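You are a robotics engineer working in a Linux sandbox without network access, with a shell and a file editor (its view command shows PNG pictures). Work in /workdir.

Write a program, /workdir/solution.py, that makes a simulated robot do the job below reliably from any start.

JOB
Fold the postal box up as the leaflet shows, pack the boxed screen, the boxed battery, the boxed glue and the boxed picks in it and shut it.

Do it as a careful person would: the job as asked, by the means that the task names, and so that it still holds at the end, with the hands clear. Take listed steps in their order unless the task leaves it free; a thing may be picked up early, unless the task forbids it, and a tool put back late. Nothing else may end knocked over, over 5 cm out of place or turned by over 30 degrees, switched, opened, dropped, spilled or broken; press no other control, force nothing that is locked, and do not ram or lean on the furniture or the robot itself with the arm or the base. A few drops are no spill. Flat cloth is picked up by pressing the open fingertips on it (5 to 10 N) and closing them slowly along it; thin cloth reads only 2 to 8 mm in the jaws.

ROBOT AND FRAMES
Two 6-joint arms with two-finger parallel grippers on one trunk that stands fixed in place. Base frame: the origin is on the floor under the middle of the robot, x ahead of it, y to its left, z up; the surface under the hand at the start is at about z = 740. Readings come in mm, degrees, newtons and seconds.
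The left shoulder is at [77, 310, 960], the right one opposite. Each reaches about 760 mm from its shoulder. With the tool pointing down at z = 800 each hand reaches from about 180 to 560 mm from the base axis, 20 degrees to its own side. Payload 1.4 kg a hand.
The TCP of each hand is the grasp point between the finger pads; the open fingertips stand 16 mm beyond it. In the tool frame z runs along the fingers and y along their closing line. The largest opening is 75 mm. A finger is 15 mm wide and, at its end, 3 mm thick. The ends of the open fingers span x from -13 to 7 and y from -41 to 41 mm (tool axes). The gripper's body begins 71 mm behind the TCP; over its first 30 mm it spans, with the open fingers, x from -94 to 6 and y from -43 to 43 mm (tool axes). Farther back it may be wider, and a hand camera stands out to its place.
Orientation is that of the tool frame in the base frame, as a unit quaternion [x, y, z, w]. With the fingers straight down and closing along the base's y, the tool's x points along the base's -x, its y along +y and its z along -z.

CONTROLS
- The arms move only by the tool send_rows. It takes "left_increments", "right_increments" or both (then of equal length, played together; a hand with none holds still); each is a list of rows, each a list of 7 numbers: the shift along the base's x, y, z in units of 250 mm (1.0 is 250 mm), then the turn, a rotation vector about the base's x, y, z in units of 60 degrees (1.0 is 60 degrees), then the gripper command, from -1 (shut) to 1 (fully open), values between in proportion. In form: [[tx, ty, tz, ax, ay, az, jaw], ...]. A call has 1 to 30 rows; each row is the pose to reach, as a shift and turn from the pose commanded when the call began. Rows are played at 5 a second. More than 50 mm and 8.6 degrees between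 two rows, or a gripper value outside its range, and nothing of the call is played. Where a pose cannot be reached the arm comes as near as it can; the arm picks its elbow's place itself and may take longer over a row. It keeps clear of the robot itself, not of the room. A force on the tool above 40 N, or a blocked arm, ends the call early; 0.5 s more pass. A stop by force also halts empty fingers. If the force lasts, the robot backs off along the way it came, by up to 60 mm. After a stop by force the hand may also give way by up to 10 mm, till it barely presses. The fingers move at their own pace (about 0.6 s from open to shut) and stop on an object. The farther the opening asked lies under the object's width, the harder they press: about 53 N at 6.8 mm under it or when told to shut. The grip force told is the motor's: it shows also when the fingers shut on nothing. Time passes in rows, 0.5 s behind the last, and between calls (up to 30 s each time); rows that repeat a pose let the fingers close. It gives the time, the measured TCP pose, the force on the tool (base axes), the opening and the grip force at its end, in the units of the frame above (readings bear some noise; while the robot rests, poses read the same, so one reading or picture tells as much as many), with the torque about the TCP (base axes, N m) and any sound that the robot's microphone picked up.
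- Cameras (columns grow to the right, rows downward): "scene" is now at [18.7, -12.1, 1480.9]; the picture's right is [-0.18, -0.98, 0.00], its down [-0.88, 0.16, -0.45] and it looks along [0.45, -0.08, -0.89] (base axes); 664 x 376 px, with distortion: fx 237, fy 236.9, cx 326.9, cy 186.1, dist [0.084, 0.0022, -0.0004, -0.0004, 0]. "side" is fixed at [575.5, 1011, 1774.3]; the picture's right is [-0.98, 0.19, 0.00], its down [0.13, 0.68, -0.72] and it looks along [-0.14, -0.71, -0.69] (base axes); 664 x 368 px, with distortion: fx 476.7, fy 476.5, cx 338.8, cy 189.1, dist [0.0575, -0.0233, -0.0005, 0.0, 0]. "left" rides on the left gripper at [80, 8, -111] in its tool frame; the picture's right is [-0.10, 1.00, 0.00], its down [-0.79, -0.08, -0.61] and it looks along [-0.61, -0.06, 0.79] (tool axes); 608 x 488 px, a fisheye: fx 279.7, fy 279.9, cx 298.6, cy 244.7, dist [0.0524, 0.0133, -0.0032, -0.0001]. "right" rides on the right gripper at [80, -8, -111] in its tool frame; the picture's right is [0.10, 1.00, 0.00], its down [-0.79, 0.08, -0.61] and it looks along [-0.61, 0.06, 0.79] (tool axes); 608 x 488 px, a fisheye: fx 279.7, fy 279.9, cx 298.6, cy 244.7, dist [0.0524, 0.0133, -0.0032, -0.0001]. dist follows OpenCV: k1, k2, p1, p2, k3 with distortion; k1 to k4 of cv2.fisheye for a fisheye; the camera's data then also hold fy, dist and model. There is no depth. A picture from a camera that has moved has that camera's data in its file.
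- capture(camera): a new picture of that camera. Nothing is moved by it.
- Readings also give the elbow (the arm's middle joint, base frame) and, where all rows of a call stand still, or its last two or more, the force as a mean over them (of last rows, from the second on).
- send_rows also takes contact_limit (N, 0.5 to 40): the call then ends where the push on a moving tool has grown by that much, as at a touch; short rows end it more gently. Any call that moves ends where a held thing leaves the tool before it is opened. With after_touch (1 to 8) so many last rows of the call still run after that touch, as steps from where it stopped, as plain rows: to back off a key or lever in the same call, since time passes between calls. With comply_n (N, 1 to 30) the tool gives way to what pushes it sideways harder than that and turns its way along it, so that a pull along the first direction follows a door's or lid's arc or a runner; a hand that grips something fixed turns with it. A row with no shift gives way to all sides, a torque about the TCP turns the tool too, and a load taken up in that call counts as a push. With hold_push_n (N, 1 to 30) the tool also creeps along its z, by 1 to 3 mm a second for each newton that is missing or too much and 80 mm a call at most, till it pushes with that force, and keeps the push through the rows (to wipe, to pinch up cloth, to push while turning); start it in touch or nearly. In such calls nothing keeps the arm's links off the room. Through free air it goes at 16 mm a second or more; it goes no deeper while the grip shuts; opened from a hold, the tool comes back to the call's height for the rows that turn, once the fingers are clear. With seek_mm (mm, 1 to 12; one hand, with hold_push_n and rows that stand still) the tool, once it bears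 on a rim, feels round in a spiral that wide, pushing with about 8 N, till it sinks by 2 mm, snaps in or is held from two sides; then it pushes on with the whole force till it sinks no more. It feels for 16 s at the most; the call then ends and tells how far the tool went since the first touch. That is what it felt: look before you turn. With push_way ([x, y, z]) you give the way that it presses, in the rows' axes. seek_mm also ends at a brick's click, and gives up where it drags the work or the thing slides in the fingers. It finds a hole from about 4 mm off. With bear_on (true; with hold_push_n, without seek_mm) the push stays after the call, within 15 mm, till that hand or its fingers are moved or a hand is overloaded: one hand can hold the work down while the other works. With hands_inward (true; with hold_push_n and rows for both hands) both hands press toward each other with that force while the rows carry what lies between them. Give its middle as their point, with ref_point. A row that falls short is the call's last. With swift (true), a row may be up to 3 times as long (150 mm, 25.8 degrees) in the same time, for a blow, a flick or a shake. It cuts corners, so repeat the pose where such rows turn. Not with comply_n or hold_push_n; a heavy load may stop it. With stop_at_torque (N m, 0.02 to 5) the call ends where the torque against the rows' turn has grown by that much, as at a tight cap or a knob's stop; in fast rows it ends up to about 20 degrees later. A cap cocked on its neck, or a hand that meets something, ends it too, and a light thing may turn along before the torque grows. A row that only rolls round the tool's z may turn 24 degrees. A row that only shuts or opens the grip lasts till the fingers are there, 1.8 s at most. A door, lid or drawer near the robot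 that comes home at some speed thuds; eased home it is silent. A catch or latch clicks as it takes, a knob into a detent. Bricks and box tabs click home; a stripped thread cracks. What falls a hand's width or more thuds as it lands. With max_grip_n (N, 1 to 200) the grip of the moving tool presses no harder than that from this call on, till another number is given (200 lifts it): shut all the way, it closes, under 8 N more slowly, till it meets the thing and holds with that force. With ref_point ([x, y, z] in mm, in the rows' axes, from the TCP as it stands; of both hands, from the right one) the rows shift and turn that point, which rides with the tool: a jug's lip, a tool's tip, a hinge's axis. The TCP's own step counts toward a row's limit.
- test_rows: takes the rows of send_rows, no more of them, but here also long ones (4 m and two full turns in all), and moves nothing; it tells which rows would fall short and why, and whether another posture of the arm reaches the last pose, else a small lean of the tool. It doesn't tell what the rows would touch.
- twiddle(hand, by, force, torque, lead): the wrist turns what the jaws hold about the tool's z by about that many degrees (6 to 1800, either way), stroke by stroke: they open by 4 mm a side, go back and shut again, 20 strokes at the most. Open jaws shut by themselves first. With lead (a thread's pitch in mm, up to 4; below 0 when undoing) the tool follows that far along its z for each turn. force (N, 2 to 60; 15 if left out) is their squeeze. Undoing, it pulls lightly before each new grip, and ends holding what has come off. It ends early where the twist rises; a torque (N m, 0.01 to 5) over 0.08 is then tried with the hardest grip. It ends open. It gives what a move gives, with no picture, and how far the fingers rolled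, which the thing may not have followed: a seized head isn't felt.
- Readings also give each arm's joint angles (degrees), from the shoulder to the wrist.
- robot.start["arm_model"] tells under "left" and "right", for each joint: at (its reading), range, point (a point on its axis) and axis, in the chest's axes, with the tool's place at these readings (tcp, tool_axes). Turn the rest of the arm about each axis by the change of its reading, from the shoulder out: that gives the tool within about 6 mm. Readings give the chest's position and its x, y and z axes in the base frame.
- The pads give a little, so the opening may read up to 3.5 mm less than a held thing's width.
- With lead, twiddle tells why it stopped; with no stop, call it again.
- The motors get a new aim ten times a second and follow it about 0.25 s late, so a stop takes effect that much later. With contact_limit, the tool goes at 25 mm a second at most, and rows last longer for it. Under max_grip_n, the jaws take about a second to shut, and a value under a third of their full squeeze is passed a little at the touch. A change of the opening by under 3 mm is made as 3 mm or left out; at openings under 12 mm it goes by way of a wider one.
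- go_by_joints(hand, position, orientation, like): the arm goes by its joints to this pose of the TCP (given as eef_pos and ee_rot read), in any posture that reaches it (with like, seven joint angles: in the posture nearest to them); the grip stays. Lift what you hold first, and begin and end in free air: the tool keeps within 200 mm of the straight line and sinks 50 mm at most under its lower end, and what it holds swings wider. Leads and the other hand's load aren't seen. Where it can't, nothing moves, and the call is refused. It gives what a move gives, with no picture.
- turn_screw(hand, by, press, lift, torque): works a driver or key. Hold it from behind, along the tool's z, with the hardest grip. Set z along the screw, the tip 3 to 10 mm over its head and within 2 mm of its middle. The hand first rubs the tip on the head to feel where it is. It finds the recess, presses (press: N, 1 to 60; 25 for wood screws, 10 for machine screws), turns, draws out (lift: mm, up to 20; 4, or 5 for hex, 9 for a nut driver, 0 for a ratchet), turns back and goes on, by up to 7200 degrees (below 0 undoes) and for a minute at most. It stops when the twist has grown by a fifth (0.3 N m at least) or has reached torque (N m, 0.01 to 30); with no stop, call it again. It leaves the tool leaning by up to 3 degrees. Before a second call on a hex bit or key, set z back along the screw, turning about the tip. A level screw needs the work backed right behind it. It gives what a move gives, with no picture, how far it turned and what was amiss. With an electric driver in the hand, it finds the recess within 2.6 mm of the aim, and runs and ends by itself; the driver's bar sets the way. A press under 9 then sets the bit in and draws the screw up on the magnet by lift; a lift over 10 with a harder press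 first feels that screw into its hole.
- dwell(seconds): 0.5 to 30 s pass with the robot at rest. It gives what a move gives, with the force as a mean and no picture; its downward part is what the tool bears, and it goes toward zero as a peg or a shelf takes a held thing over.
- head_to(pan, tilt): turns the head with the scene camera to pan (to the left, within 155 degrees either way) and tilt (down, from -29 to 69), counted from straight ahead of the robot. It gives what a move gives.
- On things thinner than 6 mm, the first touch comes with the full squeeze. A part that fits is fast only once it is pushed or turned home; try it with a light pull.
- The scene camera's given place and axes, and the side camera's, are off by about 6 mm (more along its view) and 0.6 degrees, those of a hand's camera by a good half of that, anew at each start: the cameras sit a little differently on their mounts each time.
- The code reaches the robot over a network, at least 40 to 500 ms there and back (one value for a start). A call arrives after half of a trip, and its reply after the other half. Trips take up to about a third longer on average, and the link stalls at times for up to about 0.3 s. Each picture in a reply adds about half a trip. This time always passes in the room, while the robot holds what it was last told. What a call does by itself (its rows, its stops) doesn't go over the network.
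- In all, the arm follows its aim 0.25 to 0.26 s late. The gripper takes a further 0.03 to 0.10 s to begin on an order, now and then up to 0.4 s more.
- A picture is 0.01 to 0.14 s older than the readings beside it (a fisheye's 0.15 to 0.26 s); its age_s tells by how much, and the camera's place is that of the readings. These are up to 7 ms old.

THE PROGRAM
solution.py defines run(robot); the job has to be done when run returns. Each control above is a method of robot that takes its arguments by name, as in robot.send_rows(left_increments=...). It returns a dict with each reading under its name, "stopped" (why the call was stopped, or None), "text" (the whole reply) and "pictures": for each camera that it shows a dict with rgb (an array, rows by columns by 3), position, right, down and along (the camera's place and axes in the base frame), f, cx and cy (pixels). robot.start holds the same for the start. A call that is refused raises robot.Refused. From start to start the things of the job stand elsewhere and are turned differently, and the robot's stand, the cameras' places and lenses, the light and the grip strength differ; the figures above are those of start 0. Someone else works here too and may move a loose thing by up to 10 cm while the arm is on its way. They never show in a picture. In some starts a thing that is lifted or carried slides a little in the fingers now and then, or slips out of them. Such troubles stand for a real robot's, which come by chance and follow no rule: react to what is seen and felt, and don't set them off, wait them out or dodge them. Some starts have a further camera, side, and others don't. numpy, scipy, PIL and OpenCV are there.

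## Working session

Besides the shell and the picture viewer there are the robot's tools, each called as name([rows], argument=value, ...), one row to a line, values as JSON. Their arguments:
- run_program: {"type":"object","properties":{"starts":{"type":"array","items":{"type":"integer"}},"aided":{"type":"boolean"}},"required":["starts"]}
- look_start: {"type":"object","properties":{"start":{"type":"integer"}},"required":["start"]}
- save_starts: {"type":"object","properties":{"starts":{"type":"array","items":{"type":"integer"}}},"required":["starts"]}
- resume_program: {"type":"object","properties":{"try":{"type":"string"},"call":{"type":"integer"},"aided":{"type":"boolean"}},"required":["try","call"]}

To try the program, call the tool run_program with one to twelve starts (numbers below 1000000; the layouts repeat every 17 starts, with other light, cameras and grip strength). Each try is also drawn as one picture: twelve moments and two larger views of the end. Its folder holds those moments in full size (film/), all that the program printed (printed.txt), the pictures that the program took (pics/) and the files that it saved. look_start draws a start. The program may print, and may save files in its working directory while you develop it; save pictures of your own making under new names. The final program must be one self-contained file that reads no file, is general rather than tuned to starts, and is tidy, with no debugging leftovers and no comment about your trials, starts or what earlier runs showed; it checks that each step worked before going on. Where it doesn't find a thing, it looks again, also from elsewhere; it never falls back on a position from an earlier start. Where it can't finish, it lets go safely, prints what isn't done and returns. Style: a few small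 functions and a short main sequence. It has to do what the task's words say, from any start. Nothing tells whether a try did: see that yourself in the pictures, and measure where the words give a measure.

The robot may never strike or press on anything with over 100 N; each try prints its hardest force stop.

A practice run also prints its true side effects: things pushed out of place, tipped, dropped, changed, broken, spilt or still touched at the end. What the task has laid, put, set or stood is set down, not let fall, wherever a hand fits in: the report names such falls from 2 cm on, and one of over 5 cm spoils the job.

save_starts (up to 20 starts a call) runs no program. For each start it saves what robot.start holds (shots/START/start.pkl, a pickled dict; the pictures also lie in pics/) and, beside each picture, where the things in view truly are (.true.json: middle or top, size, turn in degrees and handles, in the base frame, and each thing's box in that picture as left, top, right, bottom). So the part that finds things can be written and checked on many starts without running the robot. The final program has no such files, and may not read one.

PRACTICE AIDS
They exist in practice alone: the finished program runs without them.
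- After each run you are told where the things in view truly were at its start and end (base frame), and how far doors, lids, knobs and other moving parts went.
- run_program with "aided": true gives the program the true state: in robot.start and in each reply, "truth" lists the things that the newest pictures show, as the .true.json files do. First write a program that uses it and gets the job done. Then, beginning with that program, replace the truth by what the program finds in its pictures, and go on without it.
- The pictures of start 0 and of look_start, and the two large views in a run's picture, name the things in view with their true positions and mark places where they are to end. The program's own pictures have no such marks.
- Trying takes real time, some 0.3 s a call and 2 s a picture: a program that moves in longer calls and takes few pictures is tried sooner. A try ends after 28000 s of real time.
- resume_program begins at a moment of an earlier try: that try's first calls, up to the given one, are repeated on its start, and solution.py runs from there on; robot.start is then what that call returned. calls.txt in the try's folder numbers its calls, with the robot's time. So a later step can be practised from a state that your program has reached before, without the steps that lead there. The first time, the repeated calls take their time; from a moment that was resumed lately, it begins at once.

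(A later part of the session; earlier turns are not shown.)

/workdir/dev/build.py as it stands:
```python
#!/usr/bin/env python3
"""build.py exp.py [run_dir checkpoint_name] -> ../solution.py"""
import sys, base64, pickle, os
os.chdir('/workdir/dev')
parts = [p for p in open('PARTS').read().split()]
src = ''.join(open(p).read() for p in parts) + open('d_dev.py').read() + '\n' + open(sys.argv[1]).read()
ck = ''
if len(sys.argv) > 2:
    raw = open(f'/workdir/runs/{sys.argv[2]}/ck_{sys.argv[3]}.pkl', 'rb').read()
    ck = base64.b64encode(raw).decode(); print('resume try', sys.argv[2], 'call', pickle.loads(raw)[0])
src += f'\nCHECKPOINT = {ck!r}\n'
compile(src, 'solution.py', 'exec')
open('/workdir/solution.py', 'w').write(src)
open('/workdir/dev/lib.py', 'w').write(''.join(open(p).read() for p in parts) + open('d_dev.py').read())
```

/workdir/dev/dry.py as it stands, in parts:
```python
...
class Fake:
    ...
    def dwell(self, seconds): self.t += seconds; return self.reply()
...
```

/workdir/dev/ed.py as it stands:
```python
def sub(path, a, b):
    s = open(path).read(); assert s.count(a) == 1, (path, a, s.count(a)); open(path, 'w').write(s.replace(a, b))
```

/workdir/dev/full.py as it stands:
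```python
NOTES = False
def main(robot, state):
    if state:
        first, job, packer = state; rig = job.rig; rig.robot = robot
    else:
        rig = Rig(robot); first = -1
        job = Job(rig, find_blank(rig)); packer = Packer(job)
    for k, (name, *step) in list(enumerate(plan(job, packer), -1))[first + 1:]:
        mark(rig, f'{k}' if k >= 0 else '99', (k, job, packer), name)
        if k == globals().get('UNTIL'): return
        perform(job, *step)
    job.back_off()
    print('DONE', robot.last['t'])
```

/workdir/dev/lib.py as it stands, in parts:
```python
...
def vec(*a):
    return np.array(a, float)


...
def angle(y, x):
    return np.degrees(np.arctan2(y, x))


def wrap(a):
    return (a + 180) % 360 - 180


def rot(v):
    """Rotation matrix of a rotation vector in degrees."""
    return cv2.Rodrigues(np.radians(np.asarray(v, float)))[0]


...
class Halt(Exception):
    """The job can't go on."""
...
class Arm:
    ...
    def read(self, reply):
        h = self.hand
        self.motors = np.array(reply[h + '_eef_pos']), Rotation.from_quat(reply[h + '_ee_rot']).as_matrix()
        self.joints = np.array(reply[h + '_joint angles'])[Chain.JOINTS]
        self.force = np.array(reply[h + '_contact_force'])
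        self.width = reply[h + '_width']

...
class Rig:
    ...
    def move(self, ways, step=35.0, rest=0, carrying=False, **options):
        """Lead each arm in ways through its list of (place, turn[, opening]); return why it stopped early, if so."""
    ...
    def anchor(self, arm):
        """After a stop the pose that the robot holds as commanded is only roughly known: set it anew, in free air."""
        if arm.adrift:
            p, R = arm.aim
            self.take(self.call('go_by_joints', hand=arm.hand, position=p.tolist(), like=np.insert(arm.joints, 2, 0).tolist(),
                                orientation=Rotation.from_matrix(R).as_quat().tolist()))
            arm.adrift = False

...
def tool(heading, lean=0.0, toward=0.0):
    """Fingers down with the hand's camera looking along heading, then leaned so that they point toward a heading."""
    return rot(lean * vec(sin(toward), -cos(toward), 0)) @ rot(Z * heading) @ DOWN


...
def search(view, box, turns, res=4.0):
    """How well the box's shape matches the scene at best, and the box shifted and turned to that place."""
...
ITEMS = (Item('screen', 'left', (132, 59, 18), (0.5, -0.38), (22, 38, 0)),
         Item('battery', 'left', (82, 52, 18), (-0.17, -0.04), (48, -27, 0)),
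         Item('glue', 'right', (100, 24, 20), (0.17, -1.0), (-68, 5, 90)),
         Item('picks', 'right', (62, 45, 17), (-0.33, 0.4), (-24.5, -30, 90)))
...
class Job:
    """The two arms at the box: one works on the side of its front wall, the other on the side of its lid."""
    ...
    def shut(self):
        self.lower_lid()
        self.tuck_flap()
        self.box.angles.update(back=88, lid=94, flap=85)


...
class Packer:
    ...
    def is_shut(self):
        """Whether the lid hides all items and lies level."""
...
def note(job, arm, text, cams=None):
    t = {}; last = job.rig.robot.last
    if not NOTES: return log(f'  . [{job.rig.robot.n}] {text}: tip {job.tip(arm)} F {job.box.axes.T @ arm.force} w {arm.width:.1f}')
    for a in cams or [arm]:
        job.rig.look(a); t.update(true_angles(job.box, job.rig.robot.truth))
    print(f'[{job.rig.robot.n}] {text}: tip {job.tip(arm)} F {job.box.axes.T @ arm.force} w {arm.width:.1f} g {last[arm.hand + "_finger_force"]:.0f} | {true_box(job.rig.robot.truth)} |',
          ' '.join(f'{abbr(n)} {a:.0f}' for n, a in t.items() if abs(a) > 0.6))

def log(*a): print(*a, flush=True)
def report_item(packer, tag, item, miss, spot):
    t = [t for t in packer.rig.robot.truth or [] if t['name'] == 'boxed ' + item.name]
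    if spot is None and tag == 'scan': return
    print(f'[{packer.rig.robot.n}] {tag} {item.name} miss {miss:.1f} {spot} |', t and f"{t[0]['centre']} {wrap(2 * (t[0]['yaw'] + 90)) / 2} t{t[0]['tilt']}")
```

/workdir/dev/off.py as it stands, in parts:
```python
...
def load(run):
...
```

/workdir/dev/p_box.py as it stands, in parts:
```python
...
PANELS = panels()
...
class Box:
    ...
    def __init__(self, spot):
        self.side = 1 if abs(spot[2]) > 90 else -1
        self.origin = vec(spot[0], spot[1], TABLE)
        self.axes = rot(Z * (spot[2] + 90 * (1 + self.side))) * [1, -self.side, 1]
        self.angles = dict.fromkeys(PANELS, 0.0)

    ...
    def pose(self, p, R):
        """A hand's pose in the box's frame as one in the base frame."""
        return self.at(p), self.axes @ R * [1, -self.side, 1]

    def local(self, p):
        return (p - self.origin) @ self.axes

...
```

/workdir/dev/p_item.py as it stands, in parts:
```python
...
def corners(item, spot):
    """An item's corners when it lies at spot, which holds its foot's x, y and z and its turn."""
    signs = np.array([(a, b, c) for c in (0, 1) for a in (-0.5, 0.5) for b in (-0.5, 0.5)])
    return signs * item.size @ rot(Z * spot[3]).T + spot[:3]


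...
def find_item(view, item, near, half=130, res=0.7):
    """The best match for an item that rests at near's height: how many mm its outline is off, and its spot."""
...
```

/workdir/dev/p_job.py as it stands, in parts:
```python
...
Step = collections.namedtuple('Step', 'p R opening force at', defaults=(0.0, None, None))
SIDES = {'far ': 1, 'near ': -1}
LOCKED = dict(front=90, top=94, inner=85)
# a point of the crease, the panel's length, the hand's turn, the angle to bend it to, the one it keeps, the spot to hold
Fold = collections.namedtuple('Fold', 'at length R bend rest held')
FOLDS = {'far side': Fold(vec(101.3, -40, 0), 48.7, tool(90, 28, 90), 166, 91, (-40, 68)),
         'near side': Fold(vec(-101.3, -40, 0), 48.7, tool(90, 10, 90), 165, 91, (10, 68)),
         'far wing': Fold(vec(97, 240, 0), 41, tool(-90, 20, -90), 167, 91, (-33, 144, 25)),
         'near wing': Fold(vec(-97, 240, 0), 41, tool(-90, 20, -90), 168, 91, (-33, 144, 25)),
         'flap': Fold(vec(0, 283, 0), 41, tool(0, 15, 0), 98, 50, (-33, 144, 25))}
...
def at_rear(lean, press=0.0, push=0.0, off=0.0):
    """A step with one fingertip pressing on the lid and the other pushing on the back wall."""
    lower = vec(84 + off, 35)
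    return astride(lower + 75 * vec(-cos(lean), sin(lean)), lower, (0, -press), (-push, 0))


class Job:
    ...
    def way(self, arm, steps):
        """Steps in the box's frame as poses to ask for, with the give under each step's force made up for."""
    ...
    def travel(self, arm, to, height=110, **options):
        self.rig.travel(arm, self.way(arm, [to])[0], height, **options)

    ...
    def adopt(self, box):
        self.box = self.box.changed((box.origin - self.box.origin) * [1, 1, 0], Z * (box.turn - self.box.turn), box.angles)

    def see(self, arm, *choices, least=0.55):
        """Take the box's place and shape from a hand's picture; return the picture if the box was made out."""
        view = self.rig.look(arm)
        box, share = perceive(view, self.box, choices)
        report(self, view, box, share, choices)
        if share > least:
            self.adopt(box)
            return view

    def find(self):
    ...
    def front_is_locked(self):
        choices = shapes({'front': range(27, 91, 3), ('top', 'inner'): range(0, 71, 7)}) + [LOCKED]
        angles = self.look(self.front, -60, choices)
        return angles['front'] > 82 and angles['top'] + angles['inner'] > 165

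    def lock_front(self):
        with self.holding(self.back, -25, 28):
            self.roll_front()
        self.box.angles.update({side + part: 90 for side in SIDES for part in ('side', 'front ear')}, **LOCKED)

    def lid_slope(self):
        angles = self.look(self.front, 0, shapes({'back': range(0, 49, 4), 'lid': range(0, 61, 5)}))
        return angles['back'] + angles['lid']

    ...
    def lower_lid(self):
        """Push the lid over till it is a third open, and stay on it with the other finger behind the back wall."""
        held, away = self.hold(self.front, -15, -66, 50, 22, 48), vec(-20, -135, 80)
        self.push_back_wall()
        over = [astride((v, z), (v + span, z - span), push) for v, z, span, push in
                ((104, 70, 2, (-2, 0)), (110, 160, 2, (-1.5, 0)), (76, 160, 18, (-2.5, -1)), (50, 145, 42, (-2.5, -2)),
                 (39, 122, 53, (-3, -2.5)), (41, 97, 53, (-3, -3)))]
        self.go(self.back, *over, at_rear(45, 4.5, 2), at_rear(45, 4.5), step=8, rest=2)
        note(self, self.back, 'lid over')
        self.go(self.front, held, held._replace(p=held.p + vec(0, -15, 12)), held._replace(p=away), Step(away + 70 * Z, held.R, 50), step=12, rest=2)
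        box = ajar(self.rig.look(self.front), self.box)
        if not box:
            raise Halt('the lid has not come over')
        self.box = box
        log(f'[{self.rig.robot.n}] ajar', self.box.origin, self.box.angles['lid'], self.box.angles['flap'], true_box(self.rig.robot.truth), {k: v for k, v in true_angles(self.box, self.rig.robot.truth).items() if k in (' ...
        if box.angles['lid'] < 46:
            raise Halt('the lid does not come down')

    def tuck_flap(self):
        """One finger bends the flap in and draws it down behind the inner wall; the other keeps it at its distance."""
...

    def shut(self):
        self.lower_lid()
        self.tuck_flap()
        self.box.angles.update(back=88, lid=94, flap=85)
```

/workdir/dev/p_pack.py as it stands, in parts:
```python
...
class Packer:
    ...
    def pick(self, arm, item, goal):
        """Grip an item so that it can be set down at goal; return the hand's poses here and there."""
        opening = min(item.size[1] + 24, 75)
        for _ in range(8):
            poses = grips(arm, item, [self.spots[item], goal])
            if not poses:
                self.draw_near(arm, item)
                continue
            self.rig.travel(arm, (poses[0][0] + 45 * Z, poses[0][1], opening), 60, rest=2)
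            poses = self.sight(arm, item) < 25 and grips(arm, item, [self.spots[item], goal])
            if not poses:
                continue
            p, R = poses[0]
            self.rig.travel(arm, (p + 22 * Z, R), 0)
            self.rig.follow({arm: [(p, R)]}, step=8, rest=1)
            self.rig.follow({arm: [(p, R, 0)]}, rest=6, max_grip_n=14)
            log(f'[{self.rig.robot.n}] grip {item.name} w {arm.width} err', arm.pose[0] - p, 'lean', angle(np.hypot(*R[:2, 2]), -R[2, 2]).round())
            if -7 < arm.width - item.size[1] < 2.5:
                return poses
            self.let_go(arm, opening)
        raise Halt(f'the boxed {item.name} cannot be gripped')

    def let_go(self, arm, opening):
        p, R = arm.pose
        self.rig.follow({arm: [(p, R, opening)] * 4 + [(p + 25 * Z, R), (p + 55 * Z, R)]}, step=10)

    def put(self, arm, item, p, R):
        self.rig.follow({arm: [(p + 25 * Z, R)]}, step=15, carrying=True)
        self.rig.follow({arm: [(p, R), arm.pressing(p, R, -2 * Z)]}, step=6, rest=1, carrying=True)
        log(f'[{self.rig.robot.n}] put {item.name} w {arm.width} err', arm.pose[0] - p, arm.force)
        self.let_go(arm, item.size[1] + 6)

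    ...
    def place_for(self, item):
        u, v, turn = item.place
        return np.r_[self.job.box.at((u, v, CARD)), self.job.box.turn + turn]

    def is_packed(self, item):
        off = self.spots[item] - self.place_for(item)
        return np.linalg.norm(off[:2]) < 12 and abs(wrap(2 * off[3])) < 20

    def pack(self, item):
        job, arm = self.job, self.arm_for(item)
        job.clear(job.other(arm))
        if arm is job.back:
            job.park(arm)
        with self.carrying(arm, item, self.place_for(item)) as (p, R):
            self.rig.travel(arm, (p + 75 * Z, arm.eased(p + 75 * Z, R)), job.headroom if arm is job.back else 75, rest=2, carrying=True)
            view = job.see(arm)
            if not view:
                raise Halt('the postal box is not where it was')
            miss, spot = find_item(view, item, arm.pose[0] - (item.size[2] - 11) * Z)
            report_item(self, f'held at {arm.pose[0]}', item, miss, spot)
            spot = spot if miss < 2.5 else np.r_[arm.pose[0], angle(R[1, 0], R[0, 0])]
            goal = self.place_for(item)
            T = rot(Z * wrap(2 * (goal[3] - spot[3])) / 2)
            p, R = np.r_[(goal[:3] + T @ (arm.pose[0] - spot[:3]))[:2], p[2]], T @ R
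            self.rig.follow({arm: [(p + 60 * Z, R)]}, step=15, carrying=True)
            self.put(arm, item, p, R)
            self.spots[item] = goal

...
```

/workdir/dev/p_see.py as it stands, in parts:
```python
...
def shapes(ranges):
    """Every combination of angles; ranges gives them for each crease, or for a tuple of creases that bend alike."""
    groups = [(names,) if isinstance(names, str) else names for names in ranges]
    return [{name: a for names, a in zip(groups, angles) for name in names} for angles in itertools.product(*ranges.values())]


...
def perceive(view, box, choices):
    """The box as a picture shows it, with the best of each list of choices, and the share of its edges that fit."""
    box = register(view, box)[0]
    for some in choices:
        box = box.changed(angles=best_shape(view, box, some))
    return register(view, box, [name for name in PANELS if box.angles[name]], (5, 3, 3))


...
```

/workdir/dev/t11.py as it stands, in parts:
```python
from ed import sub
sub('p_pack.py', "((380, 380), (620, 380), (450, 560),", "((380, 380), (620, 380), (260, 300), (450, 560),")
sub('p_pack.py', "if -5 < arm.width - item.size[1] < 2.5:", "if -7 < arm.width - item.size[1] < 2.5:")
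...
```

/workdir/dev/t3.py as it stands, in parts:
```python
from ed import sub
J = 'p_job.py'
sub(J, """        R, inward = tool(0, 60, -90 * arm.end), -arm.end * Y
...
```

View /tmp/a.png

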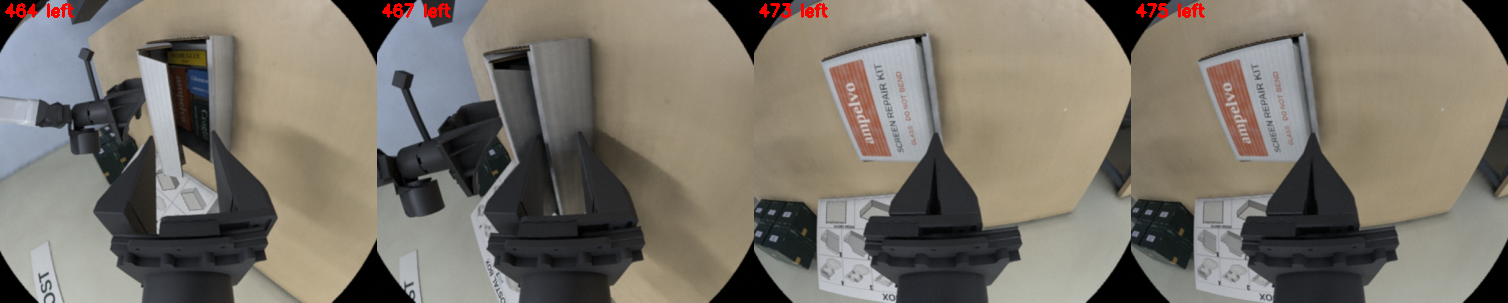

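```bash
cd /workdir/dev; cat > e41.py <<'E'
NOTES = False
_go = Job.go
def go(self, arm, *steps, **options):
    global NOTES
    if sys._getframe(1).f_code.co_name == 'tuck_flap' and arm is self.back:
        NOTES = True
        note(self, arm, 'before press', [self.front])
        _go(self, arm, *steps, **options)
        note(self, arm, 'pressed', [self.front])
    else:
        _go(self, arm, *steps, **options)
Job.go = go
def main(robot, state):
    first, job, packer = state; rig = job.rig; rig.robot = robot
    packer.is_shut()
    job.shut()
    for k in range(2):
        note(job, job.front, 'after'); robot.dwell(seconds=10)
    print(packer.is_shut())
E
python3 build.py e41.py 072_start42 16
```

```text
resume try 072_start42 call 427
```

resume_program(try="072_start42", call=427, aided=true)

```text
start 42: the program ran to its end; ended at 1321 s after 30 calls; force stops 0; side effects: none; picture: runs/078_start42/film.png
truly, at the start (base frame, mm): postal box middle [386.0, 2.0, 741.0], turned -158.0 degrees; boxed screen middle [303.0, 285.0, 749.0], turned 141.0 degrees; postal box inside top [387.0, 1.0, 743.0], turned -158.0 degrees; boxed battery middle [633.0, 222.0, 749.0], turned 81.0 degrees; boxed glue middle [445.0, -384.0, 750.0], turned 85.0 degrees; boxed picks middle [565.0, -393.0, 748.0], turned -169.0 degrees; postal box right back ear middle [309.0, -142.0, 741.0], turned to 0.0 degrees (shut 90.0, open 0.0); postal box right side middle [270.0, -45.0, 741.0], turned to 0.0 degrees (shut 90.0, open 0.0); postal box right lid wing middle [358.0, -235.0, 741.0], turned to 0.0 degrees (shut 90.0, open 0.0); postal box back wall middle [426.0, -96.0, 741.0], turned to -0.0 degrees (shut 90.0, open 0.0); postal box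 right front ear middle [229.0, 55.0, 741.0], turned to -0.0 degrees (shut 90.0, open 0.0); postal box wall top middle [336.0, 126.0, 741.0], turned to -0.0 degrees (shut 90.0, open 0.0); postal box front wall middle [346.0, 100.0, 741.0], turned to -0.0 degrees (shut 90.0, open 0.0); postal box inner wall middle [326.0, 150.0, 741.0], turned to 0.0 degrees (shut 90.0, open 0.0); postal box lid middle [464.0, -189.0, 741.0], turned to 0.0 degrees (shut 90.0, open 0.0); postal box lid flap middle [500.0, -278.0, 741.0], turned to 0.0 degrees (shut 90.0, open 0.0)
truly, at the end (base frame, mm): postal box middle [394.0, 32.0, 741.0], turned 180.0 degrees; boxed screen middle [412.0, -8.0, 752.0], turned 89.0 degrees; postal box inside top [394.0, 31.0, 743.0], turned 180.0 degrees; boxed battery middle [447.0, 58.0, 752.0], turned 91.0 degrees; boxed glue middle [326.0, 29.0, 753.0], turned -180.0 degrees; boxed picks middle [369.0, 62.0, 751.0], turned 180.0 degrees; postal box lid flap middle [394.0, 102.0, 791.0], turned to 91.1 degrees (shut 90.0, open 0.0); postal box wall top middle [394.0, 111.0, 789.0], turned to 93.9 degrees (shut 90.0, open 0.0); postal box lid middle [394.0, 24.0, 800.0], turned to 85.4 degrees (shut 90.0, open 0.0); postal box front wall middle [394.0, 114.0, 766.0], turned to 89.4 degrees (shut 90.0, open 0.0); postal box inner wall middle [394.0, 107.0, 765.0], turned to 85.2 degrees (shut 90.0, open 0.0); postal box right front ear middle [322.0, 111.0, 766.0], turned to 89.6 degrees (shut 90.0, open 0.0); postal box right lid wing middle [297.0, 30.0, 782.0], turned to 92.1 degrees (shut 90.0, open 0.0); postal box right side middle [292.0, 33.0, 766.0], turned to 89.8 degrees (shut 90.0, open 0.0); postal box left lid wing middle [490.0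, 29.0, 782.0], turned to 92.4 degrees (shut 90.0, open 0.0); postal box left side middle [495.0, 32.0, 766.0], turned to 89.8 degrees (shut 90.0, open 0.0)
truly, parts that move: postal box right back ear turns from 90 (shut) to 0 (open) degrees: 0 at the start, 0 to 90.3 on the way, 89.4 at the end; postal box right side turns from 90 (shut) to 0 (open) degrees: 0 at the start, 0 to 89.8 on the way, 89.8 at the end; postal box right lid wing turns from 90 (shut) to 0 (open) degrees: 0 at the start, 0 to 92.5 on the way, 92.1 at the end; postal box back wall turns from 90 (shut) to 0 (open) degrees: -0 at the start, -0 to 90.5 on the way, 86.7 at the end; postal box right front ear turns from 90 (shut) to 0 (open) degrees: -0 at the start, -0 to 90.9 on the way, 89.6 at the end; postal box wall top turns from 90 (shut) to 0 (open) degrees: -0 at the start, -0 to 94 on the way, 93.9 at the end; postal box front wall turns from 90 (shut) to 0 (open) degrees: -0 at the start, -0 to 90.6 on the way, 89.4 at the end; postal box inner wall turns from 90 (shut) to 0 (open) degrees: 0 at the start, 0 to 88.1 on the way, 85.2 at the end
```

```bash
cd /workdir/dev; W=220 ./lg
```

```text
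078_start42
hidden? [np.float64(0.5), np.float64(0.8), np.float64(0.7), np.float64(0.5)]
[432] look l [385.4  29.6] -1.2 q0.89 | 393,32,741 179 t0 | back 36 lid 5/4
  . [436] wall up: tip [-20.8  83.2  43.1] F [-0.   7.5  0.7] w 0.1
  . [438] lid over: tip [-19.3  60.4  59.3] F [0.7 1.2 3.5] w 74.8
[440] ajar [385.4  29.1 740. ] 56.5 48 393,32,741 179 t0 {'lid': 56.0, 'flap': 48.4, 'near wing': 92.5, 'far wing': 92.5}
  . [442] tucked: tip [-21.3 -73.9  36. ] F [ 0.1 -5.1  0.6] w 33.8
[444] before press: tip [-20.2  49.1  48.8] F [ 0.7  4.2 14. ] w 74.8 g 0 | 394,32,741 180 t0 | top 94 flap 94 front 89 inner 85 lid 84 back 89 NBE 90 NW 92 NS 90 FBE 90
[446] pressed: tip [-23.4  51.   47.2] F [ 2.7  5.  27.6] w 74.8 g 1 | 394,32,741 180 t0 | top 94 flap 95 front 89 inner 85 lid 82 back 90 NBE 90 NW 92 NS 90 FBE 90
[448] after: tip [ -20.8 -141.9  112.4] F [ 0.9 -0.7 -1. ] w 30.8 g 0 | 394,32,741 180 t0 | lid 85 top 94 back 87 flap 91 NBE 89 front 89 NW 92 inner 85 NS 90 FBE 89
[450] after: tip [ -20.8 -141.9  112.4] F [ 0.9 -0.7 -1. ] w 30.8 g 0 | 394,32,741 180 t0 | lid 85 top 94 back 87 flap 91 NBE 89 front 89 NW 92 inner 85 NS 90 FBE 89
hidden? [np.float64(9.3), inf, inf, inf]
[456] look l [389.1  30.9] -0.5 q0.97 | 394,32,741 180 t0 | back 85/87 lid 89/85 flap 85/91
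[457] look l [389.1  30.8] -0.5 q0.97 | 394,32,741 180 t0 | 
False
```

```bash
cd /workdir/dev; sed -n 1,22p p_item.py; python3 vw.py . 3 1.6 150,0,480,330 440 446 448 | tail -1; ./py - <<'E'
import pickle
V = pickle.load(open('/workdir/runs/078_start42/views.pkl','rb'))
for e in V:
    if e['n'] in (440,446):
        print(e['n'], [(t['name'][6:], t['centre'], t.get('size'), t.get('yaw'), t.get('tilt')) for t in e['truth'] if 'boxed' in t['name'] or t['name']=='postal box'])
E
```

```text
# ---------------------------------------------------------------- seeing the four small boxes

# length, width and height; colour against the card's; place in the postal box as u, v and turn
Item = collections.namedtuple('Item', 'name hand size tint place')
ITEMS = (Item('screen', 'left', (132, 59, 18), (0.5, -0.38), (22, 38, 0)),
         Item('battery', 'left', (82, 52, 18), (-0.17, -0.04), (48, -27, 0)),
         Item('glue', 'right', (100, 24, 20), (0.17, -1.0), (-68, 5, 90)),
         Item('picks', 'right', (62, 45, 17), (-0.33, 0.4), (-24.5, -30, 90)))
OTHER_TINTS = ((0, 0.03), (0.11, -0.22), (0.2, -0.42))


def radius(item):
    return np.hypot(*item.size[:2]) / 2


def corners(item, spot):
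    """An item's corners when it lies at spot, which holds its foot's x, y and z and its turn."""
    signs = np.array([(a, b, c) for c in (0, 1) for a in (-0.5, 0.5) for b in (-0.5, 0.5)])
    return signs * item.size @ rot(Z * spot[3]).T + spot[:3]

3 (528, 1584, 3)
440 [(' box', [393.0, 32.0, 741.0], [203.0, 163.0, 3.0], 179.0, 0), ('screen', [412.0, -9.0, 752.0], [59.0, 132.0, 18.0], 89.0, 0), ('battery', [447.0, 55.0, 752.0], [52.0, 82.0, 18.0], 90.0, 0), ('glue', [325.0, 28.0, 753.0], [24.0, 100.0, 20.0], 180.0, 0), ('picks', [369.0, 61.0, 751.0], [45.0, 62.0, 17.0], 179.0, 0)]
446 [(' box', [394.0, 32.0, 741.0], [203.0, 163.0, 3.0], 180.0, 0), ('screen', [412.0, -8.0, 752.0], [59.0, 132.0, 18.0], 89.0, 0), ('battery', [447.0, 58.0, 752.0], [52.0, 82.0, 18.0], 91.0, 0), ('glue', [326.0, 29.0, 753.0], [24.0, 100.0, 20.0], -180.0, 0), ('picks', [369.0, 62.0, 751.0], [45.0, 62.0, 17.0], 180.0, 0)]
```

View /tmp/a.png

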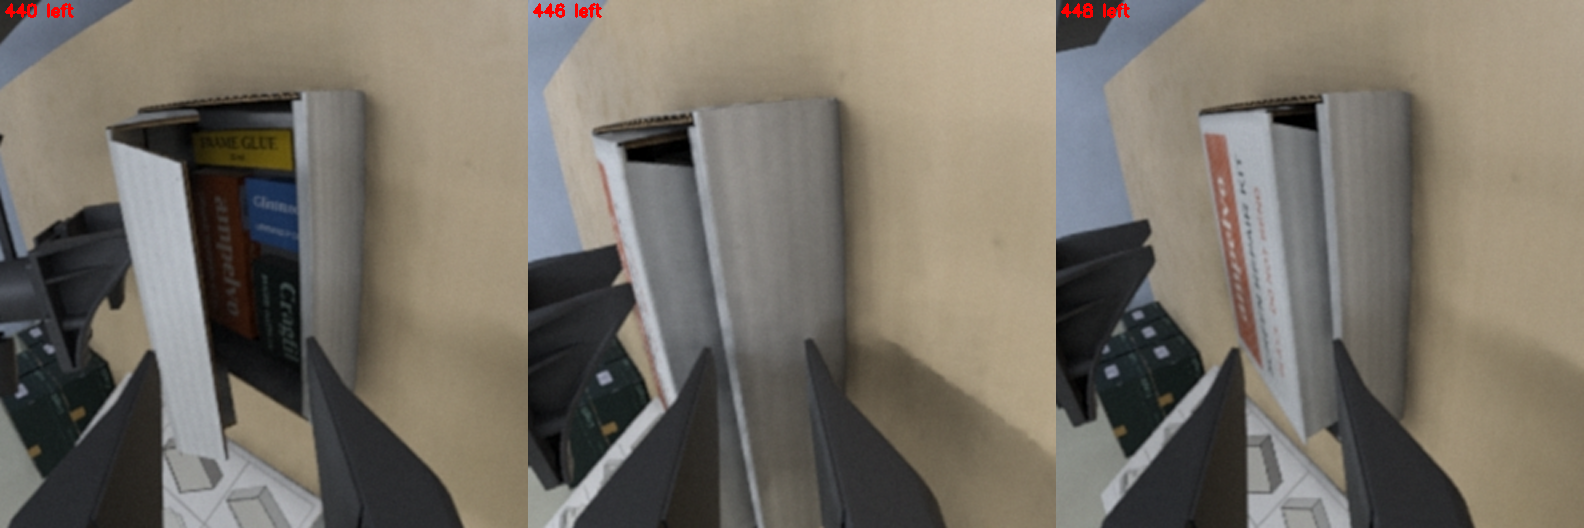

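```bash
cd /workdir/dev; cat > pl.py <<'E'
import pickle, glob, sys, numpy as np
want = dict(screen=(22,38,0), battery=(48,-27,0), glue=(-68,5,90), picks=(-24.5,-30,90))
from lib import ITEMS, wrap, rot, Z
for d in sorted(glob.glob(f'/workdir/runs/{sys.argv[1]}_start*')):
    V = pickle.load(open(d + '/views.pkl', 'rb')); hist = {}
    for e in V:
        T = {t['name']: t for t in e['truth'] or []}
        if 'postal box' not in T: continue
        b = T['postal box']; side = 1 if abs(b['yaw']) > 90 else -1
        A = rot(Z * (b['yaw'] + 90 * (1 + side))) * [1, -side, 1]
        for i in ITEMS:
            t = T.get('boxed ' + i.name)
            if t and t['centre'][2] < 756:
                p = (np.array(t['centre']) - b['centre']) @ A
                if abs(p[0]) < 100 and abs(p[1]) < 80:
                    s = f"{p[0] - i.place[0]:+.0f},{p[1] - i.place[1]:+.0f},{wrap(2 * (t['yaw'] + 90 - b['yaw'] - i.place[2])) / 2:+.0f}"
                    h = hist.setdefault(i.name, [s, s]); h[1] = s
    print(d[-2:], side, ' | '.join(f'{k[:4]} {v[0]:>9} {v[1]:>9}' for k, v in hist.items()))
E
./py pl.py 072; W=170 ./lg 072_start42 | sed -n '/== 13/,/== 14/p' | cut -c1-170; sed -n 22,70p p_item.py
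```

```text
34 1 scre  -4,+1,+0  -3,+1,+0 | batt  +1,-1,+0  +1,-1,+1 | glue  +0,-1,+0  -1,-0,+2 | pick  -0,-4,+0  -0,-4,+1
35 1 scre  -2,+1,+0  -1,-2,+0 | batt  -2,+2,+1  -0,+0,+0 | glue  -0,-6,+2  -3,-4,-1 | pick  -2,-1,-1  -1,-4,-2
36 1 scre  -2,+1,+1  -2,+1,+0 | batt  +1,+1,+0  +1,+1,-1 | glue  -1,-4,+2  -1,-4,+2 | pick  -1,+1,+0  -1,+0,-1
37 1 scre  -1,+1,+0  -1,+1,+0 | batt  -0,+0,+1  +0,+0,+0 | glue  +1,-1,+1  +1,-2,+0 | pick  +1,-2,+0  +1,-2,+0
38 -1 scre  +4,-1,+0  +4,+1,+0 | batt  +4,+2,-1  +4,+3,-1 | glue  -2,+2,+2  -2,+2,+2 | pick  -0,+0,-1  +0,+0,-1
39 1 scre  -1,+2,-1  -1,+3,+0 | batt  +2,+1,+1  +1,+1,+1 | glue  +0,-2,-1  +0,+0,+0 | pick  +1,-1,-1  +0,+0,+0
40 -1 
41 -1 scre  +0,+0,-1  -0,-0,+0 | batt  -5,-1,-1  -2,-0,+0 | glue  -0,+4,+1  -0,+4,+1 | pick  -0,+2,+0  -1,+2,+0
42 1 scre  -2,+3,+0  -2,-1,+0 | batt  +6,+3,+1  +7,-1,+1 | glue  +0,+0,+1  +0,-1,+0 | pick  -0,+1,+0  -0,+0,+0
43 -1 
44 1 scre  +0,+1,+0  -1,+1,+0 | batt  +4,+2,+1  +4,+3,+1 | glue  +2,+2,+1  +2,+2,+0 | pick  +1,+1,+0  +2,+1,-1
45 -1 scre  -1,+0,-1  -2,-2,+0 | batt  -1,+1,-2  -1,-0,-1 | glue  +1,+3,+1  -0,+2,+1 | pick  +0,+1,+0  +1,-0,+0
[388] == 13 pack the boxed battery
[390] close battery miss 0.6 [627.9 216.1 740.  171.5] | [633.0, 222.0, 749.0] -9.0 t0
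[393] grip battery w 51.6 err [-0.1 -0.4  1.1] lean 24.0
[395] look l [386.8  28.4] -1.3 q0.95 | 393,32,741 179 t0 | 
[395] held at [435.9  53.7 823.6] battery miss 1.4 [427.9  55.4 816.6 177. ] | [442.0, 56.0, 823.0] -2.0 t0
[398] put battery w 51.6 err [-2.6  0.1 -0.3] [ 1.2 -0.1  2.5]
[400] close battery miss 1.4 [442.4  52.6 743.    1.1] | [447.0, 55.0, 752.0] 0.0 t0
[400] == 14 pack the boxed glue


def tints(view):
    logs = np.log(cv2.GaussianBlur(view.rgb.astype(np.float32), (0, 0), 1.0) + 1)
    return logs[..., ::2] - logs[..., 1:2]


def card_tint(views, spot):
    """The colour in which one camera shows the flat blank."""
    grid = placed(np.stack(np.broadcast_arrays(np.arange(-80, 80, 8.)[:, None], np.arange(-60, 260, 8.), CARD), -1), spot)
    seen = [v.sample(tints(v), grid)[(v.sample(v.blue, grid) > 60) & (v.sample(v.rgb, grid).max(2) < 245)] for v in views]
    return np.median(np.concatenate(seen), 0)


def item_mask(view, item):
    tint = tints(view) - view.arm.white
    known = np.array([item.tint, *OTHER_TINTS, *(other.tint for other in ITEMS if other is not item)], np.float32)
    mask = np.linalg.norm(tint[:, :, None] - known, axis=3).argmin(2) == 0
    green = view.rgb[..., 1]
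    mask &= (green > 12) & (green < np.percentile(green, 85) * (0.55 if item.name == 'battery' else 9))
    mask = cv2.morphologyEx(mask.astype(np.float32), cv2.MORPH_OPEN, np.ones((2, 2)))
    return cv2.morphologyEx(mask, cv2.MORPH_CLOSE, np.ones((5, 5)))


def find_item(view, item, near, half=130, res=0.7):
    """The best match for an item that rests at near's height: how many mm its outline is off, and its spot."""
    x, y = (c + np.arange(-half, half, res) for c in near[:2])
    top, eye = near[2] + item.size[2], view.place
    mask = view.sample(item_mask(view, item), np.stack(np.broadcast_arrays(x[:, None], y, top), -1)) > 0.5
    ways = np.stack([cos(np.arange(0, 360, 10)), sin(np.arange(0, 360, 10))])
    best = (np.inf, None)
    for contour in cv2.findContours(mask.astype(np.uint8), cv2.RETR_EXTERNAL, cv2.CHAIN_APPROX_SIMPLE)[0]:
        hull = (cv2.convexHull(contour)[:, 0, ::-1] * res + [x[0], y[0]]).astype(np.float32)
        if not 0.5 < cv2.contourArea(hull) / item.size[0] / item.size[1] < 2.5:
            continue

        def misses(s):
            c = corners(item, vec(s[0], s[1], near[2], s[2])) - eye
            c[:4, 2] += s[4]
            outline = (eye + c * (top - eye[2]) / c[:, 2:])[:, :2]
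            return np.r_[(outline @ ways).max(0) + s[3] - (hull @ ways).max(0), s[3], s[4] / 15]

        middle, sides, turn = cv2.minAreaRect(hull)
        first = [*middle, turn + 90 * (sides[0] < sides[1]), 0, 5]
        fit = least_squares(misses, first, loss='soft_l1', bounds=([-np.inf] * 4 + [0], [np.inf] * 4 + [item.size[2]]))
        miss = np.sqrt(np.mean(fit.fun ** 2))
        if miss < best[0]:
            best = miss, vec(*fit.x[:2], near[2], fit.x[2])
    return best
```

```bash
cd /workdir/dev; cat > hd.py <<'E'
import re, glob, sys, numpy as np
rows = {}
for d in sorted(sum((glob.glob(f'/workdir/runs/{a}_start*') for a in sys.argv[1:]), [])):
    L = open(d + '/log.txt').read().split('\n')
    for k, l in enumerate(L):
        m = re.search(r'held at \[(.*?)\] (\w+) miss ([\d.inf]+) \[(.*?)\] \| \[(.*?)\]', l)
        b = re.search(r'look \w \[(.*?)\] \S+ q\S+ \| (-?\d+),(-?\d+)', L[k - 1])
        if not m or not b: continue
        f = lambda s: np.array([float(x) for x in s.replace(',', ' ').split()])[:2]
        off = np.array([float(b[2]), float(b[3])]) - f(b[1]); true = f(m[5]) - off
        after = next((re.search(r'close \w+ miss \S+ \[(.*?)\] \| \[(.*?)\]', x) for x in L[k:k + 5] if 'close' in x), None)
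        a = f(after[1]) - (f(after[2]) - off) if after else np.zeros(2)
        rows.setdefault(m[2], []).append(np.r_[f(m[1]) - true, f(m[4]) - true, a])
np.set_printoptions(precision=0, suppress=True, linewidth=250)
for n, r in rows.items():
    r = np.array(r); print(n)
    for j, t in enumerate(('hand x', 'hand y', 'seen x', 'seen y', 'after x', 'after y')): print('  ', t, ' '.join(f'{v:+.0f}' for v in r[:, j]), f' sd {r[:, j].std():.1f} mean {r[:, j].mean():.1f}')
E
./py hd.py 064 069 072
```

```text
screen
   hand x +0 +0 -1 +2 +1 -0 +1 +0 +1 +1 +3 +2 +1 +2 +1 +3 +2 +1 +0 +3 -0 +0 +1  sd 1.0 mean 1.1
   hand y +2 +1 +0 +0 -1 -2 -1 +2 -1 +1 -1 -1 -1 +0 +1 +1 +1 -1 -0 -1 +2 +1 -1  sd 1.2 mean 0.1
   seen x +0 +2 -2 -1 +0 +2 +2 +0 -0 +2 +4 +2 +0 +3 +2 +2 +3 -3 -1 +1 +0 +1 +1  sd 1.6 mean 0.9
   seen y +2 +1 +0 +1 -0 -1 -1 +2 -1 +2 -1 -1 -0 +0 +2 +1 +2 +0 +0 -0 +2 +2 -0  sd 1.2 mean 0.6
   after x +2 +2 -1 +3 +2 +3 +2 +0 +2 +4 +0 +4 +3 +2 +2 +2 +3 +2 -0 +2 +1 +1 +3  sd 1.2 mean 1.9
   after y +0 +1 -1 +0 +0 -2 -0 +0 -1 +1 +0 -1 -0 +1 +1 -0 +1 +0 -0 -1 +1 +1 -0  sd 0.9 mean -0.0
battery
   hand x -2 +0 +2 -3 -0 +2 +1 -3 -3 -1 +1 -3 -2 -1 +0 -1 -1 -1 +1 +1 +0 -0 +1  sd 1.7 mean -0.4
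   hand y +1 +2 -1 +0 -0 -1 -1 +1 -1 +1 -0 +0 -2 +0 +2 +1 +2 -1 -1 -1 +1 +2 -1  sd 1.2 mean 0.1
   seen x -3 -1 +0 -8 +5 +7 -5 -8 -8 -3 -3 -8 -5 +0 -0 -2 -0 -4 +0 +0 -8 -3 -2  sd 3.8 mean -2.5
   seen y +3 +3 -0 +1 -1 -2 +0 +3 -1 +3 -0 +0 -1 +2 +3 +2 +3 -0 +0 -2 +3 +2 -1  sd 1.6 mean 0.9
   after x +1 +2 +2 -2 +3 +4 +4 +0 -1 +3 +0 -1 +0 +1 +2 +2 +2 -1 +3 +4 +2 -0 +3  sd 1.8 mean 1.4
   after y -0 +2 +1 -0 -0 -2 -1 +0 -1 +1 +0 -1 -2 -1 +0 -0 +1 -2 -2 +0 +1 -0 -0  sd 1.2 mean -0.4
glue
   hand x +1 +2 +0 -1 +0 +1 +1 -1 +0 +1 +1 -1 +0 +1 -0 +0 +1 +1 -1 -0 -1 -1  sd 0.9 mean 0.1
   hand y -1 -0 -2 +2 -3 -4 -0 +1 -2 -1 +0 -0 -3 -1 +0 +1 +1 +1 -1 +1 +4 +2  sd 1.8 mean -0.3
   seen x +0 -3 -0 -2 -1 +2 +0 -2 +0 +0 -4 -1 -1 +2 +0 +1 +0 +1 -1 +0 -1 -0  sd 1.3 mean -0.4
   seen y -13 -16 -7 -2 -2 -10 -1 -2 -2 -3 -19 -3 -2 -7 -1 -5 -3 -4 -2 -1 +2 -3  sd 5.1 mean -4.8
   after x +4 +6 -1 -1 +1 +4 +0 -0 +2 +0 +1 +0 +4 +3 +1 +3 +3 +4 +3 +1 -2 +2  sd 1.9 mean 1.7
   after y -2 -0 +2 +1 +1 -2 +0 +2 -1 +0 +2 +1 +2 -9 -2 -0 -1 +0 +1 +3 +5 -1  sd 2.6 mean 0.0
picks
   hand x +0 +1 +2 -1 +1 +1 +1 +0 -1 +0 -1 +1 -1 +2 +0 +1 +1 +1 +2 -1 -1 -1 -1  sd 1.0 mean 0.3
   hand y -1 -1 -2 +2 -2 -3 -5 +2 +1 -1 -2 -1 +0 -3 -1 +3 +0 -0 +2 -0 +1 +3 +0  sd 2.0 mean -0.3
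   seen x -0 +0 +2 -2 -0 +1 +0 -0 -1 -0 -1 -0 -1 +0 -0 +0 +0 +0 +1 -1 -0 -1 -1  sd 0.8 mean -0.2
   seen y +0 +1 +0 -1 -4 -6 -2 +2 -1 -1 -1 +1 -6 -6 -1 +0 -3 -0 +1 -1 +2 +1 -3  sd 2.4 mean -1.2
   after x +1 -1 +2 -1 +0 +0 -1 +0 -0 +0 +0 -1 -1 -1 +1 +0 -1 +0 +0 -0 +0 -0 -0  sd 0.7 mean -0.2
   after y +1 +3 +2 +3 +2 +0 +1 +0 +2 +4 +0 +5 +1 +3 +1 +1 +2 +1 +3 +2 +2 +3 +2  sd 1.2 mean 1.9
```

```bash
cd /workdir/dev; grep -h "slipped\|left the tool" /workdir/runs/0[5-7]*_start*/log.txt | cut -c1-110 | sort | uniq -c | sort -rn | head -8; grep -c "slipped" /workdir/runs/0[5-7]*_start*/log.txt | grep -v ":0"; ./py - <<'E'
import re, glob, numpy as np
for d in sorted(glob.glob('/workdir/runs/0[5-7]*_start*')):
    try: L = open(d + '/log.txt').read().split('\n')
    except: continue
    out = []
    for l in L:
        m = re.search(r'held at \[(.*?)\] (\w+) miss (\S+) \[(.*?)\] \| \[(.*?)\] (\S+) t(\S+)', l)
        if m:
            f = lambda s: np.array([float(x) for x in s.replace(',', ' ').split()])
            out.append(f"{m[2][:2]} dz{f(m[5])[2] - f(m[1])[2]:+.0f} t{m[7]} m{m[3]}")
    if out: print(d[14:], ' | '.join(out))
E
```

```text
      3     raise (Slipped if 'left the tool' in stopped else Halt)(stopped)
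      1 slipped stopped in row 7 (left hand): the held thing left the tool; the commanded pose is now the measured one
      1    [442] stopped: stopped in row 8 (left hand): the held thing left the tool; the commanded pose is now the me
      1    [422] stopped: stopped in row 7 (left hand): the held thing left the tool; the commanded pose is now the me
      1    [422] stopped in row 7 (left hand) the held thing left the tool; the commanded pose is now the measured one
      1    [381] stopped: stopped in row 6 (right hand): the held thing left the tool; the commanded pose is now the m
      1    [351] stopped: stopped in row 9 (right hand): the held thing left the tool; the commanded pose is now the m
      1    [291] stopped: stopped in row 8 (right hand): the held thing left the tool; the commanded pose is now the m
/workdir/runs/069_start33/log.txt:1
054_start3 sc dz+9 t3 m0.9 | ba dz+9 t1 m0.7 | gl dz+9 t1 m0.4 | pi dz+9 t1 m0.5
059_start0 sc dz+1 t3 m0.7 | ba dz-2 t0 m1.3 | gl dz+0 t0 m5.1 | pi dz+1 t0 m0.9
059_start10 sc dz+0 t3 m0.7 | ba dz-2 t1 m1.8 | gl dz+1 t1 m5.7 | pi dz-0 t4 m0.8
059_start12 sc dz+0 t0 m0.6 | ba dz-2 t0 m1.1 | gl dz-1 t1 m0.7 | pi dz-0 t0 m0.5
059_start5 sc dz-1 t3 m0.6
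063_start10 sc dz-0 t3 m0.6 | ba dz-2 t0 m1.8 | gl dz+1 t0 m5.4 | pi dz+4 t3 m0.8
064_start18 sc dz-0 t0 m0.6 | ba dz+0 t0 m1.0 | gl dz+3 t0 m4.5 | pi dz+3 t3 m0.7
064_start19 sc dz+0 t4 m0.7 | ba dz+0 t0 m0.9 | gl dz+0 t1 m5.2 | pi dz+3 t3 m0.8
064_start22 sc dz+0 t1 m0.6 | ba dz-0 t1 m0.9 | gl dz-2 t1 m0.6 | pi dz+2 t0 m0.8
064_start26 sc dz+1 t0 m0.7 | ba dz-1 t1 m1.0 | gl dz-2 t1 m0.7 | pi dz-0 t1 m0.8
069_start21 sc dz+3 t1 m0.4 | ba dz+3 t3 m0.8 | pi dz-3 t1 m0.8
069_start23 sc dz+2 t0 m0.5 | ba dz+4 t4 m0.8 | gl dz+0 t0 m0.5 | pi dz-2 t0 m0.7
069_start24 sc dz+2 t0 m0.7 | ba dz-1 t0 m2.5 | gl dz-1 t1 m3.0 | pi dz-1 t1 m0.6
069_start25 sc dz+0 t1 m0.4 | ba dz+1 t0 m2.6 | gl dz+2 t0 m0.9 | pi dz+3 t3 m0.7
069_start26 sc dz+1 t1 m0.7 | ba dz-1 t0 m1.2 | gl dz-2 t1 m0.7 | pi dz-1 t1 m0.8
069_start27 sc dz-1 t3 m0.6 | ba dz-1 t1 m1.9 | gl dz-1 t0 m1.2 | pi dz+0 t0 m0.9
069_start28 sc dz+4 t0 m0.6 | ba dz-0 t0 m1.3 | gl dz-0 t0 m0.7 | pi dz+1 t1 m0.7
069_start29 sc dz+2 t0 m0.6 | ba dz-4 t3 m1.1 | gl dz-2 t1 m6.3 | pi dz+1 t0 m0.7
069_start33 sc dz+0 t1 m0.5 | ba dz-1 t0 m0.8 | gl dz-1 t1 m0.8 | pi dz-2 t1 m0.8
072_start34 sc dz+1 t3 m0.7 | ba dz+3 t1 m1.2 | gl dz-0 t0 m0.7 | pi dz-0 t0 m0.6
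072_start35 sc dz+2 t0 m0.5 | ba dz+2 t0 m0.8 | gl dz+0 t1 m2.1 | gl dz+2 t1 m0.6 | pi dz+0 t3 m0.8
072_start36 sc dz-1 t3 m0.7 | ba dz-0 t0 m0.9 | gl dz+1 t1 m2.2 | pi dz+2 t0 m0.8
072_start37 sc dz+0 t1 m0.5 | ba dz+1 t1 m0.7 | gl dz-2 t2 m0.7 | pi dz-1 t2 m0.8
072_start38 sc dz-6 t1 m1.0 | ba dz+0 t0 m0.9 | gl dz-2 t1 m1.3 | pi dz+0 t1 m0.9
072_start39 sc dz+1 t1 m0.4 | ba dz-0 t4 m0.8 | pi dz+3 t0 m0.6
072_start41 sc dz+2 t0 m0.4 | ba dz+2 t3 m1.0 | gl dz-0 t1 m0.8 | pi dz-0 t1 m0.7
072_start42 sc dz+2 t1 m0.4 | ba dz-1 t0 m1.4 | gl dz+1 t0 m1.0 | pi dz+4 t0 m0.6
072_start44 sc dz-0 t3 m0.8 | ba dz-0 t1 m1.1 | gl dz+1 t1 m0.5 | pi dz+2 t0 m0.6
072_start45 sc dz+4 t0 m0.4 | ba dz+1 t0 m1.2 | gl dz-2 t1 m1.0 | pi dz-1 t0 m0.8
```

```bash
cd /workdir/dev; cat > /tmp/e.py <<'E'
from ed import sub
sub('p_item.py', "(22, 38, 0)", "(18, 38, 0)")
sub('p_item.py', "(48, -27, 0)", "(46, -27, 0)")
sub('p_item.py', "(-68, 5, 90)", "(-68, -3, 90)")
sub('p_item.py', "(-24.5, -30, 90)", "(-25.5, -30, 90)")
sub('p_pack.py', "self.let_go(arm, item.size[1] + 6)", "self.let_go(arm, item.size[1] + 5)")
sub('p_pack.py', """        opening = min(item.size[1] + 24, 75)
        for _ in range(8):
""", """        opening = min(item.size[1] + (11 if np.linalg.norm((self.spots[item] - goal)[:2]) < 25 else 24), 75)
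        for _ in range(8):
""")
sub('p_pack.py', """        off = self.spots[item] - self.place_for(item)
        return np.linalg.norm(off[:2]) < 12 and abs(wrap(2 * off[3])) < 20
""", """        \"\"\"Whether an item lies at its place, clear of where the lid's wings and flap come down.\"\"\"
        u, v, _ = self.job.box.local(corners(item, self.spots[item])).T
        return np.linalg.norm((self.spots[item] - self.place_for(item))[:2]) < 12 and np.abs(u).max() < 95 and v.min() > -68
""")
sub('p_pack.py', """            view = job.see(arm)
            if not view:
                raise Halt('the postal box is not where it was')
            miss, spot = find_item(view, item, arm.pose[0] - (item.size[2] - 11) * Z)
            report_item(self, f'held at {arm.pose[0]}', item, miss, spot)
            spot = spot if miss < 2.5 else np.r_[arm.pose[0], angle(R[1, 0], R[0, 0])]
            goal = self.place_for(item)
            T = rot(Z * wrap(2 * (goal[3] - spot[3])) / 2)
            p, R = np.r_[(goal[:3] + T @ (arm.pose[0] - spot[:3]))[:2], p[2]], T @ R
""", """            planned = self.place_for(item)
            if not job.see(arm):
                raise Halt('the postal box is not where it was')
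            report_item(self, f'held at {arm.pose[0]}', item, 0, planned)
            goal = self.place_for(item)
            p, R = p + (goal - planned)[:3], rot(Z * wrap(goal[3] - planned[3])) @ R
""")
sub('p_job.py', """        \"\"\"Take the box's place and shape from a hand's picture; return the picture if the box was made out.\"\"\"""",
 """        \"\"\"Take the box's place and shape from a hand's picture; return whether the box was made out.\"\"\"""")
sub('p_job.py', """        if share > least:
            self.adopt(box)
            return view
""", """        if share > least:
            self.adopt(box)
        return share > least
""")
sub('p_box.py', "self.angles = dict.fromkeys(PANELS, 0.0)", "self.angles, self.locked = dict.fromkeys(PANELS, 0.0), ()")
sub('p_see.py', "[name for name in PANELS if box.angles[name]]", "[name for name in PANELS if box.angles[name] and name not in box.locked]")
sub('p_job.py', "LOCKED = dict(front=90, top=94, inner=85)", "LOCKED = dict(front=89.5, top=94, inner=85)\nWALLS = {side + part: 90 for side in SIDES for part in ('side', 'front ear')} | LOCKED")
sub('p_job.py', """        return angles['front'] > 82 and angles['top'] + angles['inner'] > 165
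""", """        if angles['front'] > 82 and angles['top'] + angles['inner'] > 165:
            self.box.locked = WALLS
            angles.update(WALLS)
        return bool(self.box.locked)
""")
sub('p_job.py', "self.box.angles.update({side + part: 90 for side in SIDES for part in ('side', 'front ear')}, **LOCKED)", "self.box.angles.update(WALLS)")
sub('p_job.py', "shapes({'back': range(0, 49, 4), 'lid': range(0, 61, 5)})", "shapes({'back': range(0, 57, 4), 'lid': range(0, 61, 5)})")
sub('p_job.py', """        self.go(self.back, *over, at_rear(45, 4.5, 2),""", """        if self.box.angles['lid'] > 30:
            over = [at_rear(45, 1, 3, off) for off in (65, 15, 0)]
        self.go(self.back, *over, at_rear(45, 4.5, 2),""")
sub('p_job.py', """    def shut(self):
        self.lower_lid()
        self.tuck_flap()
""", """    def press_lid(self):
        above = Step(vec(-15, -40, 95), tool(0))
        self.travel(self.front, above)
        self.rig.move({self.front: self.way(self.front, [above._replace(p=above.p - 55 * Z)])}, step=6, contact_limit=14)
        self.go(self.front, above)
        self.rig.anchor(self.front)

    def shut(self):
        if self.box.angles['back'] + self.box.angles['lid'] > 160:
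            self.press_lid()
        else:
            self.lower_lid()
            self.tuck_flap()
""")
sub('p_job.py', "167, 91,", "166, 91,")
sub('p_job.py', "168, 91,", "167, 91,")
E
./py /tmp/e.py; python3 build.py full.py; timeout 550 python3 dry.py 0 | grep -v "^[0-9]* -\?1 [0-9]* [0-9]* \(\S*>\S* \?\)*$" | cut -c1-200 | head -30
```

```text
1 1 346 1070 pic>331,-435 scr>366,360 scr>411,-10 DRAW bat [548. 351.] bat>439,55 glu>325,31 pic>368,58
5 1 338 1052 pic>331,-435 scr>411,-10 DRAW bat [539. 402.] bat>439,55 glu>325,31 pic>368,58
6 -1 337 1050 scr>366,450 scr>411,10 DRAW bat [539. 402.] bat>439,-55 glu>325,-31 pic>368,-58
8 1 346 1065 scr>366,360 glu>350,-435 scr>411,-10 DRAW bat [550. 300.] bat>439,55 glu>325,31 pic>368,58
9 -1 352 1090 glu>350,-345 pic>331,-420 DRAW scr [526. 451.] scr>411,10 DRAW bat [544. 377.] bat>439,-55 glu>325,-31 pic>368,-58
10 1 355 1092 glu>350,-435 scr>366,360 pic>331,-510 scr>411,-10 DRAW bat [544. 377.] bat>439,55 glu>325,31 pic>368,58
16 -1 346 1071 glu>350,-345 scr>366,450 scr>411,10 DRAW bat [534. 427.] bat>439,-55 glu>325,-31 pic>368,-58
```

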